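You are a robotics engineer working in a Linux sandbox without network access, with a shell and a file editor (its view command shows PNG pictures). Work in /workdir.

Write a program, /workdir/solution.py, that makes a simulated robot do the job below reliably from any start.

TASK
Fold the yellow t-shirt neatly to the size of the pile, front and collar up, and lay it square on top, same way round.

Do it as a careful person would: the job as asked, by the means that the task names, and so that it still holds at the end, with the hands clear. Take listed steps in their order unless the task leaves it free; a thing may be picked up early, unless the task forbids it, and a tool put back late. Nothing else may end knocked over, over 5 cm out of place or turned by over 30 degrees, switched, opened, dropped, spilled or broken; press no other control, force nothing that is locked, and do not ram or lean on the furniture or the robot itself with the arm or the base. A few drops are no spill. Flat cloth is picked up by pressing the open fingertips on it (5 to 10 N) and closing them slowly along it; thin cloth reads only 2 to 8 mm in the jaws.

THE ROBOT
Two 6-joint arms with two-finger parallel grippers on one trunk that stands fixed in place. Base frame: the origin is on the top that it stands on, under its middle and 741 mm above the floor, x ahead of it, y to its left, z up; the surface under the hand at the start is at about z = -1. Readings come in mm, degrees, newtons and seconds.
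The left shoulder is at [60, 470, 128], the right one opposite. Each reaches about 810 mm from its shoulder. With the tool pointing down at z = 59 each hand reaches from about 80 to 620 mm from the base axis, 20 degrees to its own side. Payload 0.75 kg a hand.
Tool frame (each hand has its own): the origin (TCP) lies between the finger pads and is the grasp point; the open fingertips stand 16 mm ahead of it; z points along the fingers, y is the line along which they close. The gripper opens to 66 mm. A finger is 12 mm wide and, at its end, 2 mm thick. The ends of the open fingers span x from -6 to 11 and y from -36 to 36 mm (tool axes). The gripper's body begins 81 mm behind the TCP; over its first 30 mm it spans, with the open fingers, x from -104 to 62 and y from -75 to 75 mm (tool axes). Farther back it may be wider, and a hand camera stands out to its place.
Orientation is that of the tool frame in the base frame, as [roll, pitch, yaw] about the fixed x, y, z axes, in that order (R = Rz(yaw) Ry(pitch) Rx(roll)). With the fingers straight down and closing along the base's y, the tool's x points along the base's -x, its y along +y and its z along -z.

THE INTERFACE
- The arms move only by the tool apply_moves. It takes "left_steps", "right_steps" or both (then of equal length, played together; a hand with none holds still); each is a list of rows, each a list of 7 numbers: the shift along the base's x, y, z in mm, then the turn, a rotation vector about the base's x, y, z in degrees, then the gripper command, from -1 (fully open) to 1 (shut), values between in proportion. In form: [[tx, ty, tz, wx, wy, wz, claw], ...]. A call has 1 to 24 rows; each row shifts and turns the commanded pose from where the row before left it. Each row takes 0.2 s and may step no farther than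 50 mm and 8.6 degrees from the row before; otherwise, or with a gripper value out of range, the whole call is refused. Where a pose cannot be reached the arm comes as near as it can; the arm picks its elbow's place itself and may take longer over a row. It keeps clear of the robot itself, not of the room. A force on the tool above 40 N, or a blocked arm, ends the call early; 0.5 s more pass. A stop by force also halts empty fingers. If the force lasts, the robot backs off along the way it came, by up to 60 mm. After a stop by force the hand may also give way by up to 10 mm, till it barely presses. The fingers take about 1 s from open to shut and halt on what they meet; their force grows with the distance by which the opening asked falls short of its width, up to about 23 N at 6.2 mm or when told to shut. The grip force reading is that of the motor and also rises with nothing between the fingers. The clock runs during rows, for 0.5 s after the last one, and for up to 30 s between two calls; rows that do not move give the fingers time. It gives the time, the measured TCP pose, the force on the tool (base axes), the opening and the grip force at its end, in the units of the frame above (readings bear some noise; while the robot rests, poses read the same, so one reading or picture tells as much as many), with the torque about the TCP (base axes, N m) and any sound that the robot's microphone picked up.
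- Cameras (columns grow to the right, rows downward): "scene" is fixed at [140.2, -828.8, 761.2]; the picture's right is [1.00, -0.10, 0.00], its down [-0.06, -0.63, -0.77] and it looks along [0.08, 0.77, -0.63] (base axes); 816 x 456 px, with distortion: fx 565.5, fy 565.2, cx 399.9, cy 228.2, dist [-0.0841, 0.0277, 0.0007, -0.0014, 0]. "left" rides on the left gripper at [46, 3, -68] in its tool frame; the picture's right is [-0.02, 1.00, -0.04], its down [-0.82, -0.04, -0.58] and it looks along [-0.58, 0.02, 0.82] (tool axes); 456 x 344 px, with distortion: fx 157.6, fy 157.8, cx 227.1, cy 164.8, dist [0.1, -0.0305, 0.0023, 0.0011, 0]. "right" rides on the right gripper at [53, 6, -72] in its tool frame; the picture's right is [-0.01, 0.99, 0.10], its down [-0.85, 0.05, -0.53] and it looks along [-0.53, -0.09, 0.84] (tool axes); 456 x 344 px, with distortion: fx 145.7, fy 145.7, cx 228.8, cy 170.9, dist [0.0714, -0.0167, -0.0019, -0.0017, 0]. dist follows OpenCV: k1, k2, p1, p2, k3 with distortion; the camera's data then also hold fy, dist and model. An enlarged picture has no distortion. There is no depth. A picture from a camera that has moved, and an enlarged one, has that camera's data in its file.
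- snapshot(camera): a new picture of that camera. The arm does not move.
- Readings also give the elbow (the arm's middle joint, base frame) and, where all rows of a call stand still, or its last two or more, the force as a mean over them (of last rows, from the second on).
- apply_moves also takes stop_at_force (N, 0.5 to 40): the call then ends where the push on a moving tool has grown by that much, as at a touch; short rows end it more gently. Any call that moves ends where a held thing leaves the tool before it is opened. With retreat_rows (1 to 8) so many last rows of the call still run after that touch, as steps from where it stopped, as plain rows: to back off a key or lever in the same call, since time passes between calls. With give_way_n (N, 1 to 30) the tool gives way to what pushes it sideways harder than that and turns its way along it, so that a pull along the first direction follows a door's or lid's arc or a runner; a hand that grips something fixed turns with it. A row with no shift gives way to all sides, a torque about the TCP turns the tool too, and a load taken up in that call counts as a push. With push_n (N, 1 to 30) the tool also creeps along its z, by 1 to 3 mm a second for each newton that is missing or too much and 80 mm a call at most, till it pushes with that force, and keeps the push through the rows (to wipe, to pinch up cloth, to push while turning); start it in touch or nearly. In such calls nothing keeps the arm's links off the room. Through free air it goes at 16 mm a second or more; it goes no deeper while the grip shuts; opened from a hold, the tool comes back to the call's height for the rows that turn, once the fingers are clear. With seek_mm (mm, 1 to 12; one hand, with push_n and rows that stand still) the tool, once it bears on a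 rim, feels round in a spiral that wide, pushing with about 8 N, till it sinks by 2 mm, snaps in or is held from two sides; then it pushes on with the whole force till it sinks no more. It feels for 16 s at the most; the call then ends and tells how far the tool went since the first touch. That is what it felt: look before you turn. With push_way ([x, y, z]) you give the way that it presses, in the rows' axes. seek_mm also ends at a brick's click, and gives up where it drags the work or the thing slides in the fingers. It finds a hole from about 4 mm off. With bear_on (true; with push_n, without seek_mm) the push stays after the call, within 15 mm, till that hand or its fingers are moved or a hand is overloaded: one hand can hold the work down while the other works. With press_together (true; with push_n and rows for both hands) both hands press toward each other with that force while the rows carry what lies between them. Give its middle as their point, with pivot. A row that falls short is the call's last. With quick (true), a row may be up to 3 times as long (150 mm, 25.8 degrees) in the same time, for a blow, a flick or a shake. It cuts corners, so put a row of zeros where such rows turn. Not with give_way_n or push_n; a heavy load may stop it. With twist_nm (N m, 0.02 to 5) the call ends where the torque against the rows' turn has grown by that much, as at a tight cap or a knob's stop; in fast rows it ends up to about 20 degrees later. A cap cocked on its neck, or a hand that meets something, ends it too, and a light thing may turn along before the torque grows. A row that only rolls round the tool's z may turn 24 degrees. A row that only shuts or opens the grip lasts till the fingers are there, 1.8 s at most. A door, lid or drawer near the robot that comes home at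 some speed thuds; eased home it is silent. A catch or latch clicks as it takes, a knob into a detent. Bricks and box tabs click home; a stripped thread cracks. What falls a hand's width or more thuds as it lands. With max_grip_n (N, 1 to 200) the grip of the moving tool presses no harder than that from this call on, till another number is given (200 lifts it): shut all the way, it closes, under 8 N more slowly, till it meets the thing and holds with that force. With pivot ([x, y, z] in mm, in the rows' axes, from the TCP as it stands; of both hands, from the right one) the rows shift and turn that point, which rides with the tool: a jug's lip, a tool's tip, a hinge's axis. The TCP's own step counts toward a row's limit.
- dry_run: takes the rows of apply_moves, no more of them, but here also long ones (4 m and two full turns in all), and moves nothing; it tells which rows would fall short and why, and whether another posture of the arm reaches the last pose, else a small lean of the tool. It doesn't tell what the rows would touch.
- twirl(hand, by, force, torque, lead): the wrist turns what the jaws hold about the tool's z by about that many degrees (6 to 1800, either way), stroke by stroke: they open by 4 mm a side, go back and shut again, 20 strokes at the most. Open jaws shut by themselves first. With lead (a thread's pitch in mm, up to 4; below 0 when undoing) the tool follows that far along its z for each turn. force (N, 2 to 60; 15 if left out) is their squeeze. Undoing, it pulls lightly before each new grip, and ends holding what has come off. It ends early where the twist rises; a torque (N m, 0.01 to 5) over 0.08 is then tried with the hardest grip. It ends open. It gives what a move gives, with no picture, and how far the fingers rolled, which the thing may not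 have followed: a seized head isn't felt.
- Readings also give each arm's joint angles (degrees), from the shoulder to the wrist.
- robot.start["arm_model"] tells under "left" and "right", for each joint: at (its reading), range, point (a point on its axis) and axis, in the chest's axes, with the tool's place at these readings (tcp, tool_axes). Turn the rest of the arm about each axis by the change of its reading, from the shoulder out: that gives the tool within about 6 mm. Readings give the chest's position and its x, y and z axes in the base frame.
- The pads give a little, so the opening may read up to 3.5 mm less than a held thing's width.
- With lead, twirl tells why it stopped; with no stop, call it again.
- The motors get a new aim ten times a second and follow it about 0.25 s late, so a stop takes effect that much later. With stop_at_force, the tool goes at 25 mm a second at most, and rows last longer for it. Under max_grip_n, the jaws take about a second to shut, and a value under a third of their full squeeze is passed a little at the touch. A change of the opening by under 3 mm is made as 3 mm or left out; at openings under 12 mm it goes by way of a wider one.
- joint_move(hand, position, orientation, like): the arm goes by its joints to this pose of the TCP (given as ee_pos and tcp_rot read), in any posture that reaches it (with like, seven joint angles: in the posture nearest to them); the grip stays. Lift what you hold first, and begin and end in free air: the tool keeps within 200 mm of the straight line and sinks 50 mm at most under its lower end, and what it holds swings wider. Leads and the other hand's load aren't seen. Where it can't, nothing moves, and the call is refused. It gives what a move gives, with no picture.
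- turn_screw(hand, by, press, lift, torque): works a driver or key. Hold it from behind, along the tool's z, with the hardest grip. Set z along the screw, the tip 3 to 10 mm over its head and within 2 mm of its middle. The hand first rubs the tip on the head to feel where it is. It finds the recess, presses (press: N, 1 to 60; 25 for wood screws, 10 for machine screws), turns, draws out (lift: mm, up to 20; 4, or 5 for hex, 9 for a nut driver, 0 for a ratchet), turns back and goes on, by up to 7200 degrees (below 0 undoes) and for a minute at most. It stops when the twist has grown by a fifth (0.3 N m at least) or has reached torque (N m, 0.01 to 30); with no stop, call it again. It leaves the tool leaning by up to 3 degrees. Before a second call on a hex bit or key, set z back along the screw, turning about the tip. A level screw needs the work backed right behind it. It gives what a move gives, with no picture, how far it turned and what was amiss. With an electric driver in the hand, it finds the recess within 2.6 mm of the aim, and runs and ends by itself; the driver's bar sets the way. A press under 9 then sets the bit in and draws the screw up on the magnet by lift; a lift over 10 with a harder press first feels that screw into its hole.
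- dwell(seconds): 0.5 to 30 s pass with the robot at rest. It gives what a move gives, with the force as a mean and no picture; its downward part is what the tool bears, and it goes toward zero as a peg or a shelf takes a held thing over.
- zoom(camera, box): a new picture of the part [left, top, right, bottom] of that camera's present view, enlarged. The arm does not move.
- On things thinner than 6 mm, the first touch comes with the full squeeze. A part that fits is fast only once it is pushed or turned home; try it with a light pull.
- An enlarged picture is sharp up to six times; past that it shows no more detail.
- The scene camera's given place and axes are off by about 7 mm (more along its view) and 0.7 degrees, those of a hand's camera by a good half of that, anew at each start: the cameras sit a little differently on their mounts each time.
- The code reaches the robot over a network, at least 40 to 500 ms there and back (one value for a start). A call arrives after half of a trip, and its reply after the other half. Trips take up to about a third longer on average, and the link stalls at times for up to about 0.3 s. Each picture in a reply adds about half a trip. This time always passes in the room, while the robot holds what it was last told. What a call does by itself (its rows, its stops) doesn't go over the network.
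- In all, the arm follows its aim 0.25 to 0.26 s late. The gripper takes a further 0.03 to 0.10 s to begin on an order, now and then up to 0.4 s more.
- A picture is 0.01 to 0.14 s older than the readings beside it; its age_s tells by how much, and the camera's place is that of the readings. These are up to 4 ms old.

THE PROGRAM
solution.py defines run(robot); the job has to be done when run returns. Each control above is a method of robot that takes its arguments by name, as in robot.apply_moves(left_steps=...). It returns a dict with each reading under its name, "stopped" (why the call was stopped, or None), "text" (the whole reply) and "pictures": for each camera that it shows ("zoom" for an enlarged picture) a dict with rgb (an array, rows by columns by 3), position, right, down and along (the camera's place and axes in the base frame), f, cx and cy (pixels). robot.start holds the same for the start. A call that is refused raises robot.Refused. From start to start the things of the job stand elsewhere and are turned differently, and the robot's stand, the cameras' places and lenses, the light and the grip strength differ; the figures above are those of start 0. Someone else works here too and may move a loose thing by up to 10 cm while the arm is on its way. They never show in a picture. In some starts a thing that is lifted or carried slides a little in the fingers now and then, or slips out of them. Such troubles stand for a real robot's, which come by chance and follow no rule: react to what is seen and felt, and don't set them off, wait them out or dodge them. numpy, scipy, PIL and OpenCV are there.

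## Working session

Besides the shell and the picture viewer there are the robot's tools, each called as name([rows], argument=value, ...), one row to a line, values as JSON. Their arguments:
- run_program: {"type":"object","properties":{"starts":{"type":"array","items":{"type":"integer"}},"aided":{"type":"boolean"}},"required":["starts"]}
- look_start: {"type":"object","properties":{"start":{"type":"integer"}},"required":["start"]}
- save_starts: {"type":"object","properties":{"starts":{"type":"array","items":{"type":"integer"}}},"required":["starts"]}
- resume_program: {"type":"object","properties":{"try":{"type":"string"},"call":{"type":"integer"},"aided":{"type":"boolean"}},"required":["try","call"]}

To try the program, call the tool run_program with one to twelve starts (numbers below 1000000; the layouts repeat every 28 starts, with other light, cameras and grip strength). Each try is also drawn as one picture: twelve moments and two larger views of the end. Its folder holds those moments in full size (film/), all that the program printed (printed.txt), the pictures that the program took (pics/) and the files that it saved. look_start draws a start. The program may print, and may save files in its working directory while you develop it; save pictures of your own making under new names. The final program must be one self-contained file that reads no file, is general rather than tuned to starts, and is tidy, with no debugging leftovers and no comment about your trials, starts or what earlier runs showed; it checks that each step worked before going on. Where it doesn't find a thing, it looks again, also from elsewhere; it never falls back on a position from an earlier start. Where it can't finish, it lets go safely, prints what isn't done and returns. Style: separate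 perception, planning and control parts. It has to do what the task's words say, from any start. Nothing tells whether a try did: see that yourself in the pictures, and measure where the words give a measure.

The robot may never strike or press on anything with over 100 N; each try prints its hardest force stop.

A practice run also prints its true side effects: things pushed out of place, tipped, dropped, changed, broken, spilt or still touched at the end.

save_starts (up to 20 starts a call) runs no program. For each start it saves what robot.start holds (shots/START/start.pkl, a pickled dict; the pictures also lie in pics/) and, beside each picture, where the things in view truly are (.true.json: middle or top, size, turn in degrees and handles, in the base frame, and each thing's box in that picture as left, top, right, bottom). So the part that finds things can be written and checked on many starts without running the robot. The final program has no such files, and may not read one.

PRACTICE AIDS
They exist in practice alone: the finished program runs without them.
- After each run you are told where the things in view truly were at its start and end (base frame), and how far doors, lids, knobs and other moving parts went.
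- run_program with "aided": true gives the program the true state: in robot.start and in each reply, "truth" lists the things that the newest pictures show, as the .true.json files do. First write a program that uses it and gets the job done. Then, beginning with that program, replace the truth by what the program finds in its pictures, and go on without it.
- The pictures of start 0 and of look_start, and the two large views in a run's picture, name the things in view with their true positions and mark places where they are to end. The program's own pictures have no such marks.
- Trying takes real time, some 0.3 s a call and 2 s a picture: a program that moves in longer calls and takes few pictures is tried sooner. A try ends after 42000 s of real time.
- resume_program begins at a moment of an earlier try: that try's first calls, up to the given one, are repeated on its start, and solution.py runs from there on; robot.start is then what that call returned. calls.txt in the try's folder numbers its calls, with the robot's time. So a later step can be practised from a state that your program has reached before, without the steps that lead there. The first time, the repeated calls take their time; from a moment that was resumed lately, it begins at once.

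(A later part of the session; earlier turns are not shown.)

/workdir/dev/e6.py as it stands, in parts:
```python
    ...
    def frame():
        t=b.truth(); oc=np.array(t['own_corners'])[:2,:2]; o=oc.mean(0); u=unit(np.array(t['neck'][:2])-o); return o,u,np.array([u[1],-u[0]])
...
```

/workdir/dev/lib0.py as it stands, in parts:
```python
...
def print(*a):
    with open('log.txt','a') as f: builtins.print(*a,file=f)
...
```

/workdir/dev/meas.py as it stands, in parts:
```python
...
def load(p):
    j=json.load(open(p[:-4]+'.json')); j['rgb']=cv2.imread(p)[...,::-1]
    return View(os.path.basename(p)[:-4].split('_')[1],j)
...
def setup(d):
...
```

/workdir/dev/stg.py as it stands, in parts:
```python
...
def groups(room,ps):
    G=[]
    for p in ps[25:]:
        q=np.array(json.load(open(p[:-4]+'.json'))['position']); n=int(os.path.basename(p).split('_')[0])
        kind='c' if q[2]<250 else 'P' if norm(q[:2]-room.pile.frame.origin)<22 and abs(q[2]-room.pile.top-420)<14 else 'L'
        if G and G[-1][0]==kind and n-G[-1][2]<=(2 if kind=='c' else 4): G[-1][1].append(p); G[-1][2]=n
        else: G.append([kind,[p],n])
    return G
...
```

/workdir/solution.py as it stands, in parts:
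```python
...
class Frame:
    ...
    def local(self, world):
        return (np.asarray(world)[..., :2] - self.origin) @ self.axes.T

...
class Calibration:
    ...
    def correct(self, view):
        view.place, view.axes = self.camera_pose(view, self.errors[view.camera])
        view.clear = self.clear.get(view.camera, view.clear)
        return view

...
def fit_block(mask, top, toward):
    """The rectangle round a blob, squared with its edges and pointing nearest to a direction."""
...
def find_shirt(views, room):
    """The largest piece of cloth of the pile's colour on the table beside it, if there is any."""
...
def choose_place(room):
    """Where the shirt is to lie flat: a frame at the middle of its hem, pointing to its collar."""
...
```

run_program(starts=[164,165,166,167,168,169,170,171,172,173,174,175])

```text
start 164: the program ran to its end; ended at 850 s after 534 calls; force stops 0; side effects: none; picture: runs/045_start164/film.png
truly, at the start (base frame, mm): yellow t-shirt middle [189.0, 131.0, 25.0], its own corners (two of the hem, then the upper outer ends) [[204.0, 120.0, 0.0], [188.0, 184.0, 0.0], [177.0, 225.0, 4.0], [232.0, 42.0, 0.0]], the middle of its top edge [221.0, 241.0, 1.0], 24% lying open; price sign middle [537.0, -270.0, 51.0], turned -61.0 degrees; folded yellow t-shirt middle [260.0, -196.0, 51.0], turned -75.0 degrees; folded yellow t-shirt middle [272.0, -190.0, 30.0], turned -74.0 degrees; folded yellow t-shirt middle [265.0, -186.0, 9.0], turned -77.0 degrees; picnic flask middle [296.0, -847.0, 85.0], turned -86.0 degrees; paper plates box middle [610.0, -816.0, 159.0], turned -78.0 degrees
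truly, at the end (base frame, mm): yellow t-shirt middle [248.0, -203.0, 78.0], its own corners (two of the hem, then the upper outer ends) [[298.0, -135.0, 81.0], [321.0, -231.0, 73.0], [313.0, -198.0, 79.0], [284.0, -228.0, 74.0]], the middle of its top edge [363.0, -171.0, 63.0], 29% lying open; folded yellow t-shirt middle [260.0, -196.0, 51.0], turned -75.0 degrees; folded yellow t-shirt middle [272.0, -190.0, 30.0], turned -74.0 degrees; folded yellow t-shirt middle [265.0, -186.0, 9.0], turned -77.0 degrees
Trying again, since a move ended early: stopped in row 3 (right hand): the held thing left the tool; the commanded pose is now the measured one.
The t-shirt is folded and lies on the pile.

start 165: the program ran to its end; ended at 380 s after 284 calls; force stops 0; side effects: none; picture: runs/045_start165/film.png
truly, at the start (base frame, mm): yellow t-shirt middle [129.0, 127.0, 17.0], its own corners (two of the hem, then the upper outer ends) [[147.0, 120.0, -7.0], [114.0, 178.0, -7.0], [92.0, 214.0, -3.0], [194.0, 52.0, -8.0]], the middle of its top edge [130.0, 242.0, -7.0], 24% lying open; folded yellow t-shirt middle [232.0, -228.0, 43.0], turned -80.0 degrees; folded yellow t-shirt middle [244.0, -223.0, 22.0], turned -79.0 degrees; folded yellow t-shirt middle [238.0, -221.0, 1.0], turned -81.0 degrees; price sign middle [573.0, -244.0, 43.0], turned -127.0 degrees
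truly, at the end (base frame, mm): yellow t-shirt middle [212.0, -234.0, 69.0], its own corners (two of the hem, then the upper outer ends) [[304.0, -180.0, 66.0], [293.0, -264.0, 64.0], [234.0, -227.0, 72.0], [247.0, -257.0, 75.0]], the middle of its top edge [319.0, -203.0, 57.0], 27% lying open; folded yellow t-shirt middle [232.0, -228.0, 43.0], turned -80.0 degrees; folded yellow t-shirt middle [244.0, -223.0, 22.0], turned -79.0 degrees; folded yellow t-shirt middle [238.0, -221.0, 1.0], turned -81.0 degrees
The t-shirt is folded and lies on the pile.

start 166: the program ran to its end; ended at 315 s after 226 calls; force stops 0; side effects: none; picture: runs/045_start166/film.png
truly, at the start (base frame, mm): yellow t-shirt middle [177.0, 155.0, 23.0], its own corners (two of the hem, then the upper outer ends) [[196.0, 155.0, -1.0], [145.0, 198.0, -1.0], [112.0, 225.0, 3.0], [263.0, 108.0, -2.0]], the middle of its top edge [138.0, 264.0, -1.0], 24% lying open; price sign middle [546.0, -304.0, 49.0], turned -56.0 degrees; folded yellow t-shirt middle [249.0, -216.0, 49.0], turned -99.0 degrees; folded yellow t-shirt middle [258.0, -224.0, 28.0], turned -98.0 degrees; folded yellow t-shirt middle [252.0, -216.0, 7.0], turned -101.0 degrees; picnic flask middle [373.0, -830.0, 83.0], turned -84.0 degrees; picnic beaker middle [279.0, -840.0, 38.0], turned -84.0 degrees; paper plates box middle [685.0, -786.0, 157.0], turned -76.0 degrees
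truly, at the end (base frame, mm): yellow t-shirt middle [228.0, -210.0, 74.0], its own corners (two of the hem, then the upper outer ends) [[332.0, -177.0, 69.0], [291.0, -276.0, 71.0], [293.0, -201.0, 76.0], [249.0, -243.0, 70.0]], the middle of its top edge [345.0, -207.0, 61.0], 29% lying open; folded yellow t-shirt middle [249.0, -216.0, 49.0], turned -99.0 degrees; folded yellow t-shirt middle [258.0, -224.0, 28.0], turned -98.0 degrees; folded yellow t-shirt middle [252.0, -216.0, 7.0], turned -101.0 degrees
The t-shirt is folded and lies on the pile.

start 167: the program ran to its end; ended at 489 s after 283 calls; force stops 0; side effects: none; picture: runs/045_start167/film.png
truly, at the start (base frame, mm): yellow t-shirt middle [171.0, 41.0, 20.0], its own corners (two of the hem, then the upper outer ends) [[185.0, 28.0, -5.0], [177.0, 94.0, -5.0], [172.0, 136.0, -1.0], [201.0, -53.0, -5.0]], the middle of its top edge [218.0, 146.0, -5.0], 24% lying open; price sign middle [477.0, -281.0, 45.0], turned -62.0 degrees; paper plates box middle [512.0, -852.0, 154.0], turned -83.0 degrees; folded yellow t-shirt middle [128.0, -203.0, 46.0], turned -104.0 degrees; folded yellow t-shirt middle [136.0, -213.0, 25.0], turned -103.0 degrees; folded yellow t-shirt middle [131.0, -205.0, 4.0], turned -106.0 degrees
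truly, at the end (base frame, mm): yellow t-shirt middle [111.0, -204.0, 73.0], its own corners (two of the hem, then the upper outer ends) [[188.0, -199.0, 67.0], [157.0, -248.0, 69.0], [155.0, -221.0, 74.0], [174.0, -211.0, 77.0]], the middle of its top edge [222.0, -245.0, 58.0], 28% lying open; folded yellow t-shirt middle [128.0, -203.0, 46.0], turned -104.0 degrees; price sign middle [477.0, -281.0, 45.0], turned -62.0 degrees; folded yellow t-shirt middle [136.0, -213.0, 25.0], turned -103.0 degrees
The t-shirt is folded and lies on the pile.

start 168: the program ran to its end; ended at 403 s after 245 calls; force stops 0; side effects: none; picture: runs/045_start168/film.png
truly, at the start (base frame, mm): yellow t-shirt middle [142.0, 112.0, 24.0], its own corners (two of the hem, then the upper outer ends) [[161.0, 114.0, 0.0], [106.0, 152.0, 0.0], [71.0, 175.0, 4.0], [233.0, 74.0, 0.0]], the middle of its top edge [93.0, 217.0, 0.0], 24% lying open; price sign middle [512.0, -276.0, 50.0], turned -145.0 degrees; picnic flask middle [317.0, -833.0, 85.0], turned -84.0 degrees; paper plates box middle [629.0, -790.0, 159.0], turned -76.0 degrees; folded yellow t-shirt middle [99.0, -229.0, 51.0], turned -104.0 degrees; folded yellow t-shirt middle [107.0, -234.0, 30.0], turned -103.0 degrees; folded yellow t-shirt middle [102.0, -226.0, 9.0], turned -105.0 degrees; picnic beaker middle [223.0, -842.0, 40.0], turned -84.0 degrees
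truly, at the end (base frame, mm): yellow t-shirt middle [74.0, -223.0, 79.0], its own corners (two of the hem, then the upper outer ends) [[158.0, -212.0, 72.0], [126.0, -289.0, 77.0], [126.0, -188.0, 93.0], [81.0, -276.0, 84.0]], the middle of its top edge [181.0, -250.0, 63.0], 26% lying open; folded yellow t-shirt middle [99.0, -229.0, 51.0], turned -104.0 degrees; folded yellow t-shirt middle [107.0, -234.0, 30.0], turned -103.0 degrees
The t-shirt is folded and lies on the pile.

start 169: the program ran to its end; ended at 369 s after 244 calls; force stops 0; side effects: none; picture: runs/045_start169/film.png
truly, at the start (base frame, mm): yellow t-shirt middle [246.0, 58.0, 20.0], its own corners (two of the hem, then the upper outer ends) [[258.0, 44.0, -4.0], [254.0, 110.0, -4.0], [250.0, 152.0, 0.0], [272.0, -38.0, -5.0]], the middle of its top edge [297.0, 161.0, -4.0], 24% lying open; folded yellow t-shirt middle [248.0, -296.0, 46.0], turned -100.0 degrees; folded yellow t-shirt middle [257.0, -304.0, 25.0], turned -99.0 degrees; folded yellow t-shirt middle [251.0, -300.0, 4.0], turned -101.0 degrees; price sign middle [544.0, -377.0, 46.0], turned -97.0 degrees
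truly, at the end (base frame, mm): yellow t-shirt middle [235.0, -294.0, 73.0], its own corners (two of the hem, then the upper outer ends) [[313.0, -293.0, 71.0], [279.0, -336.0, 80.0], [300.0, -272.0, 86.0], [254.0, -336.0, 67.0]], the middle of its top edge [352.0, -307.0, 58.0], 27% lying open; folded yellow t-shirt middle [247.0, -296.0, 46.0], turned -100.0 degrees; folded yellow t-shirt middle [257.0, -304.0, 25.0], turned -99.0 degrees; folded yellow t-shirt middle [251.0, -300.0, 4.0], turned -101.0 degrees; price sign middle [544.0, -377.0, 46.0], turned -97.0 degrees
The t-shirt is folded and lies on the pile.

start 170: the program ran to its end; ended at 547 s after 353 calls; force stops 0; side effects: none; picture: runs/045_start170/film.png
truly, at the start (base frame, mm): yellow t-shirt middle [176.0, 89.0, 18.0], its own corners (two of the hem, then the upper outer ends) [[194.0, 85.0, -6.0], [154.0, 138.0, -6.0], [129.0, 172.0, -2.0], [249.0, 23.0, -6.0]], the middle of its top edge [164.0, 204.0, -6.0], 24% lying open; price sign middle [435.0, -389.0, 44.0], turned -61.0 degrees; folded yellow t-shirt middle [157.0, -200.0, 45.0], turned -69.0 degrees; folded yellow t-shirt middle [167.0, -202.0, 24.0], turned -68.0 degrees; paper plates box middle [506.0, -855.0, 153.0], turned -85.0 degrees; folded yellow t-shirt middle [160.0, -197.0, 3.0], turned -71.0 degrees
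truly, at the end (base frame, mm): yellow t-shirt middle [139.0, -206.0, 72.0], its own corners (two of the hem, then the upper outer ends) [[208.0, -94.0, 61.0], [209.0, -220.0, 63.0], [166.0, -224.0, 79.0], [196.0, -229.0, 70.0]], the middle of its top edge [249.0, -159.0, 57.0], 28% lying open; price sign middle [435.0, -389.0, 44.0], turned -61.0 degrees; folded yellow t-shirt middle [157.0, -200.0, 45.0], turned -69.0 degrees; folded yellow t-shirt middle [167.0, -202.0, 24.0], turned -68.0 degrees
Trying again, since a move ended early: stopped in row 1 (right hand): the held thing left the tool; the commanded pose is now the measured one.
The t-shirt is folded and lies on the pile.

start 171: the program ran to its end; ended at 1008 s after 633 calls; force stops 0; side effects: none; picture: runs/045_start171/film.png
truly, at the start (base frame, mm): yellow t-shirt middle [155.0, 106.0, 16.0], its own corners (two of the hem, then the upper outer ends) [[174.0, 102.0, -9.0], [131.0, 154.0, -8.0], [104.0, 186.0, -4.0], [232.0, 44.0, -9.0]], the middle of its top edge [137.0, 220.0, -8.0], 24% lying open; price sign middle [438.0, -257.0, 42.0], turned -131.0 degrees; folded yellow t-shirt middle [192.0, -200.0, 42.0], turned -56.0 degrees; paper plates box middle [583.0, -788.0, 150.0], turned -81.0 degrees; picnic flask middle [268.0, -802.0, 76.0], turned -89.0 degrees; folded yellow t-shirt middle [201.0, -200.0, 21.0], turned -55.0 degrees; folded yellow t-shirt middle [193.0, -199.0, 0.0], turned -58.0 degrees; picnic beaker middle [173.0, -803.0, 31.0], turned -89.0 degrees
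truly, at the end (base frame, mm): yellow t-shirt middle [184.0, -214.0, 70.0], its own corners (two of the hem, then the upper outer ends) [[213.0, -88.0, 63.0], [264.0, -241.0, 66.0], [217.0, -197.0, 78.0], [229.0, -221.0, 71.0]], the middle of its top edge [270.0, -135.0, 54.0], 28% lying open; folded yellow t-shirt middle [192.0, -200.0, 42.0], turned -57.0 degrees; price sign middle [438.0, -257.0, 42.0], turned -131.0 degrees; folded yellow t-shirt middle [201.0, -200.0, 21.0], turned -55.0 degrees
Trying again, since no safe way for the arms was found.
The t-shirt is folded and lies on the pile.

start 172: the program ran to its end; ended at 580 s after 419 calls; force stops 0; side effects: none; picture: runs/045_start172/film.png
truly, at the start (base frame, mm): yellow t-shirt middle [239.0, 80.0, 17.0], its own corners (two of the hem, then the upper outer ends) [[253.0, 68.0, -8.0], [241.0, 134.0, -8.0], [233.0, 175.0, -4.0], [275.0, -12.0, -8.0]], the middle of its top edge [279.0, 188.0, -8.0], 24% lying open; folded yellow t-shirt middle [203.0, -224.0, 43.0], turned -76.0 degrees; folded yellow t-shirt middle [213.0, -226.0, 22.0], turned -75.0 degrees; folded yellow t-shirt middle [207.0, -220.0, 1.0], turned -78.0 degrees; price sign middle [497.0, -449.0, 42.0], turned -106.0 degrees
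truly, at the end (base frame, mm): yellow t-shirt middle [184.0, -229.0, 71.0], its own corners (two of the hem, then the upper outer ends) [[229.0, -185.0, 73.0], [268.0, -251.0, 60.0], [217.0, -237.0, 72.0], [214.0, -263.0, 65.0]], the middle of its top edge [301.0, -195.0, 55.0], 27% lying open; folded yellow t-shirt middle [203.0, -224.0, 43.0], turned -76.0 degrees; price sign middle [497.0, -449.0, 42.0], turned -106.0 degrees; folded yellow t-shirt middle [213.0, -226.0, 22.0], turned -75.0 degrees; folded yellow t-shirt middle [207.0, -220.0, 1.0], turned -78.0 degrees
The t-shirt is folded and lies on the pile.

start 173: the program ran to its end; ended at 379 s after 269 calls; force stops 0; side effects: none; picture: runs/045_start173/film.png
truly, at the start (base frame, mm): yellow t-shirt middle [143.0, 124.0, 20.0], its own corners (two of the hem, then the upper outer ends) [[161.0, 119.0, -5.0], [122.0, 173.0, -5.0], [97.0, 207.0, -1.0], [215.0, 56.0, -5.0]], the middle of its top edge [132.0, 238.0, -4.0], 24% lying open; price sign middle [402.0, -281.0, 46.0], turned -89.0 degrees; folded yellow t-shirt middle [158.0, -221.0, 46.0], turned -82.0 degrees; folded yellow t-shirt middle [170.0, -216.0, 25.0], turned -81.0 degrees; paper plates box middle [503.0, -834.0, 154.0], turned -83.0 degrees; folded yellow t-shirt middle [164.0, -212.0, 4.0], turned -84.0 degrees; picnic flask middle [188.0, -839.0, 80.0], turned -91.0 degrees
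truly, at the end (base frame, mm): yellow t-shirt middle [147.0, -224.0, 74.0], its own corners (two of the hem, then the upper outer ends) [[227.0, -136.0, 58.0], [219.0, -261.0, 74.0], [193.0, -205.0, 74.0], [197.0, -246.0, 78.0]], the middle of its top edge [256.0, -193.0, 58.0], 27% lying open; price sign middle [402.0, -281.0, 46.0], turned -89.0 degrees; folded yellow t-shirt middle [158.0, -221.0, 46.0], turned -82.0 degrees; folded yellow t-shirt middle [170.0, -216.0, 25.0], turned -81.0 degrees
The t-shirt is folded and lies on the pile.

start 174: the program ran to its end; ended at 349 s after 252 calls; force stops 0; side effects: none; picture: runs/045_start174/film.png
truly, at the start (base frame, mm): yellow t-shirt middle [73.0, 190.0, 22.0], its own corners (two of the hem, then the upper outer ends) [[92.0, 187.0, -3.0], [45.0, 235.0, -3.0], [15.0, 264.0, 1.0], [155.0, 135.0, -3.0]], the middle of its top edge [44.0, 301.0, -2.0], 24% lying open; folded yellow t-shirt middle [185.0, -263.0, 48.0], turned -89.0 degrees; folded yellow t-shirt middle [196.0, -268.0, 27.0], turned -88.0 degrees; folded yellow t-shirt middle [189.0, -264.0, 6.0], turned -90.0 degrees; price sign middle [486.0, -265.0, 48.0], turned -36.0 degrees
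truly, at the end (base frame, mm): yellow t-shirt middle [165.0, -265.0, 77.0], its own corners (two of the hem, then the upper outer ends) [[239.0, -225.0, 60.0], [219.0, -293.0, 75.0], [207.0, -196.0, 77.0], [218.0, -236.0, 81.0]], the middle of its top edge [288.0, -266.0, 60.0], 25% lying open; folded yellow t-shirt middle [185.0, -263.0, 48.0], turned -89.0 degrees; folded yellow t-shirt middle [196.0, -268.0, 27.0], turned -88.0 degrees; folded yellow t-shirt middle [189.0, -264.0, 6.0], turned -90.0 degrees; price sign middle [486.0, -265.0, 48.0], turned -36.0 degrees
The t-shirt is folded and lies on the pile.

start 175: the program ran to its end; ended at 332 s after 227 calls; force stops 0; side effects: none; picture: runs/045_start175/film.png
truly, at the start (base frame, mm): yellow t-shirt middle [204.0, 181.0, 22.0], its own corners (two of the hem, then the upper outer ends) [[223.0, 180.0, -2.0], [173.0, 225.0, -2.0], [141.0, 252.0, 2.0], [289.0, 131.0, -3.0]], the middle of its top edge [169.0, 290.0, -2.0], 24% lying open; price sign middle [485.0, -336.0, 48.0], turned -102.0 degrees; paper plates box middle [516.0, -834.0, 156.0], turned -88.0 degrees; folded yellow t-shirt middle [121.0, -223.0, 48.0], turned -127.0 degrees; folded yellow t-shirt middle [126.0, -226.0, 27.0], turned -125.0 degrees; picnic flask middle [202.0, -809.0, 82.0], turned -96.0 degrees; folded yellow t-shirt middle [124.0, -219.0, 6.0], turned -128.0 degrees
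truly, at the end (base frame, mm): yellow t-shirt middle [107.0, -214.0, 75.0], its own corners (two of the hem, then the upper outer ends) [[224.0, -218.0, 64.0], [127.0, -287.0, 80.0], [176.0, -217.0, 79.0], [105.0, -274.0, 83.0]], the middle of its top edge [210.0, -277.0, 61.0], 29% lying open; price sign middle [485.0, -336.0, 48.0], turned -102.0 degrees; folded yellow t-shirt middle [121.0, -223.0, 48.0], turned -126.0 degrees; folded yellow t-shirt middle [126.0, -226.0, 27.0], turned -125.0 degrees
The t-shirt is folded and lies on the pile.
```

save_starts(starts=[164,165,166,167,168,169,170,171,172,173,174,175])

```text
shots/164: start.pkl, pics/000_scene.true.json, pics/000_right.true.json, pics/000_left.true.json
shots/165: start.pkl, pics/000_scene.true.json, pics/000_right.true.json, pics/000_left.true.json
shots/166: start.pkl, pics/000_scene.true.json, pics/000_right.true.json, pics/000_left.true.json
shots/167: start.pkl, pics/000_scene.true.json, pics/000_right.true.json, pics/000_left.true.json
shots/168: start.pkl, pics/000_scene.true.json, pics/000_right.true.json, pics/000_left.true.json
shots/169: start.pkl, pics/000_scene.true.json, pics/000_right.true.json, pics/000_left.true.json
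shots/170: start.pkl, pics/000_scene.true.json, pics/000_right.true.json, pics/000_left.true.json
shots/171: start.pkl, pics/000_scene.true.json, pics/000_right.true.json, pics/000_left.true.json
shots/172: start.pkl, pics/000_scene.true.json, pics/000_right.true.json, pics/000_left.true.json
shots/173: start.pkl, pics/000_scene.true.json, pics/000_right.true.json, pics/000_left.true.json
shots/174: start.pkl, pics/000_scene.true.json, pics/000_right.true.json, pics/000_left.true.json
shots/175: start.pkl, pics/000_scene.true.json, pics/000_right.true.json, pics/000_left.true.json
```

```bash
cd /workdir/dev; python meas.py 045; python stg.py 045
```

```text
start164 pile [222. 185.] moved [-0. -0.] 0deg over(collar,left,fold,right) [ 2.  0.  8. 12.] size-[10. 12.] print angle -2 off [16. -9.] looks 5
start165 pile [222. 187.] moved [1. 1.] -1deg over(collar,left,fold,right) [-11.   1.   9.   4.] size-[-2.  6.] print angle 2 off [-2.  4.] looks 4
start166 pile [223. 186.] moved [-0. -1.] 0deg over(collar,left,fold,right) [-8. 12.  9.  4.] size-[ 0. 16.] print angle 4 off [-7. 12.] looks 3
start167 pile [221. 187.] moved [ 0. -0.] 0deg over(collar,left,fold,right) [-2.  1.  9. 13.] size-[ 7. 14.] print angle -2 off [ 10. -14.] looks 3
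start168 pile [220. 186.] moved [0. 0.] -0deg over(collar,left,fold,right) [-12.  -1.   5.   4.] size-[-6.  3.] print angle -1 off [-2.  0.] looks 3
start169 pile [222. 187.] moved [-0.  0.] -0deg over(collar,left,fold,right) [0. 0. 2. 4.] size-[2. 5.] print angle 0 off [10. 12.] looks 3
start170 pile [222. 187.] moved [0. 0.] -1deg over(collar,left,fold,right) [-4. 10. 13.  3.] size-[ 8. 14.] print angle -1 off [2. 8.] looks 4
start171 pile [222. 186.] moved [-0. -0.] 0deg over(collar,left,fold,right) [5. 6. 5. 8.] size-[ 9. 14.] print angle 8 off [18.  4.] looks 6
start172 pile [222. 187.] moved [-0. -1.] 1deg over(collar,left,fold,right) [-4.  6.  4.  7.] size-[-1. 12.] print angle 0 off [4. 6.] looks 5
start173 pile [223. 187.] moved [0. 0.] -0deg over(collar,left,fold,right) [ 2. 11.  3.  4.] size-[ 5. 15.] print angle 2 off [12.  6.] looks 3
start174 pile [220. 185.] moved [ 0. -1.] 1deg over(collar,left,fold,right) [ 2. -8.  4. -1.] size-[ 6. -9.] print angle 4 off [  5. -14.] looks 3
start175 pile [222. 186.] moved [-0.  0.] -0deg over(collar,left,fold,right) [1. 3. 6. 6.] size-[7. 9.] print angle 3 off [10.  5.] looks 3
164 .2.2P.2.2.2.2.2.2.2.2.2.2.2.2.2.2.2.2.r.rl.l.2.P2P
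165 .2.2.2.2.2.2.r.ll.l.2.P2P
166 .2.2.2.r.rl.l.2.P2P
167 .2.2.2.2.2.2.r.ll.l.2.P2P
168 .2.2.2.2.r.rl.l.2.P2P
169 .2.2.2.2.r.rl.l.2.P2P
170 .2.2.2P.2.2.2.2.2.2.r.rl.l.2.P2P
171 .2.2.2.2.r.rl.l.2P.2.2.2.2.r.ll.l.2.P2P.2.2.2.2.2.l.ll.l.2.P2P
172 .2.2.2.r.ll.l.2.P2P.2.2.2.2.r.rl.l.2.P2P
173 .2.2.2.2.2.r.ll.l.2.P2P
174 .2.2.2.2.l.ll.ll.2.P2P
175 .2.2.2.r.rl.l.2.P2P
```

View /workdir/pics/meas.png

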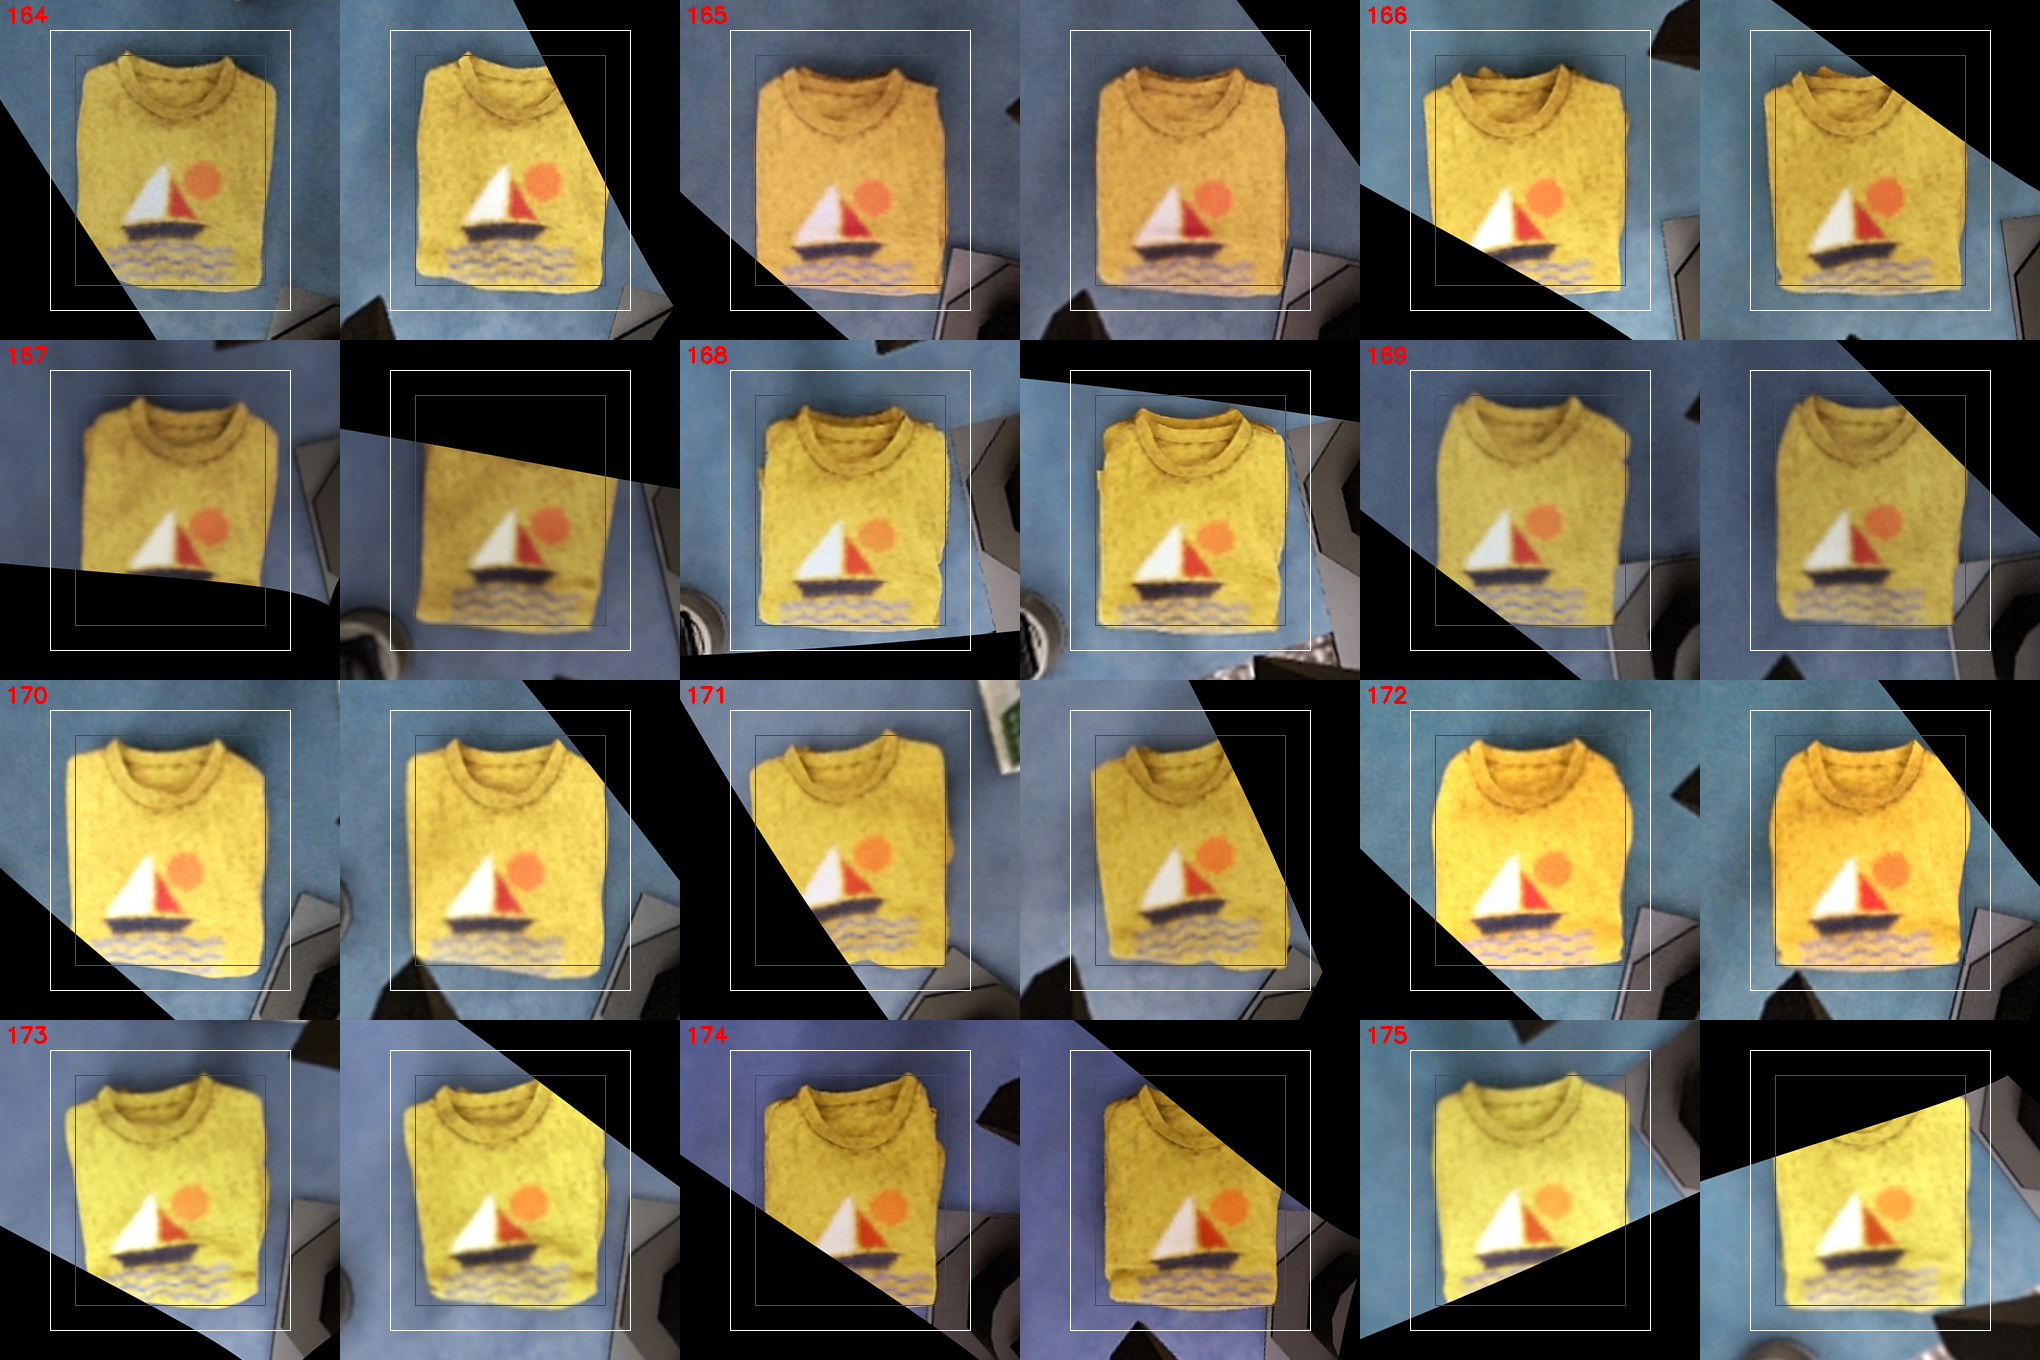

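```bash
cd /workdir/dev; cat > m4.py <<'E'
from stg import *
def size(d):
    cal,room,ps=setup(d); room.table=room.pile.top-59; pl=choose_place(room)
    g=[g for g in groups(room,ps) if g[0]=='L'][-1]
    sh=find_shirt([cal.correct(load(p)) for p in g[1]],room); b=fit_block(sh.mask,0,pl.along)
    return f"{d[-3:]} {(b.size-room.pile.size).round().astype(int)} full {(np.ptp(b.frame.local(sh.edge),axis=0)-[229,189]).round().astype(int)}"
if __name__=='__main__':
    with Pool(4) as p: print('\n'.join(p.map(size,sorted(glob.glob('/workdir/runs/04[35]_start*')))))
E
python m4.py; cd /workdir; cmp solution.py dev/solution_042.py && echo "solution.py is the tested build"
```

```text
152 [-7  8] full [-14   4]
153 [-6  5] full [-11   3]
154 [-7 -4] full [-16  -8]
155 [-6 -6] full [-13 -10]
156 [-15  -1] full [-21  -3]
157 [2 1] full [-5 -2]
158 [-1  2] full [-7 -3]
159 [-2 -4] full [-6 -6]
160 [-4  0] full [-11  -2]
161 [-5 -2] full [-16  -8]
162 [-2  9] full [-10   5]
163 [-4  2] full [-12  -4]
164 [-3  9] full [-11   3]
165 [ 1 -7] full [ -6 -10]
166 [-1 -2] full [-8 -7]
167 [-8  2] full [-16  -2]
168 [ -1 -11] full [-10 -15]
169 [-11  -5] full [-18  -9]
170 [-1 10] full [-8  5]
171 [-4  6] full [-12   2]
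172 [-4  3] full [-11  -1]
173 [-11 -14] full [-18 -17]
174 [ -5 -16] full [-15 -21]
175 [-1 -4] full [-9 -9]
solution.py is the tested build
```

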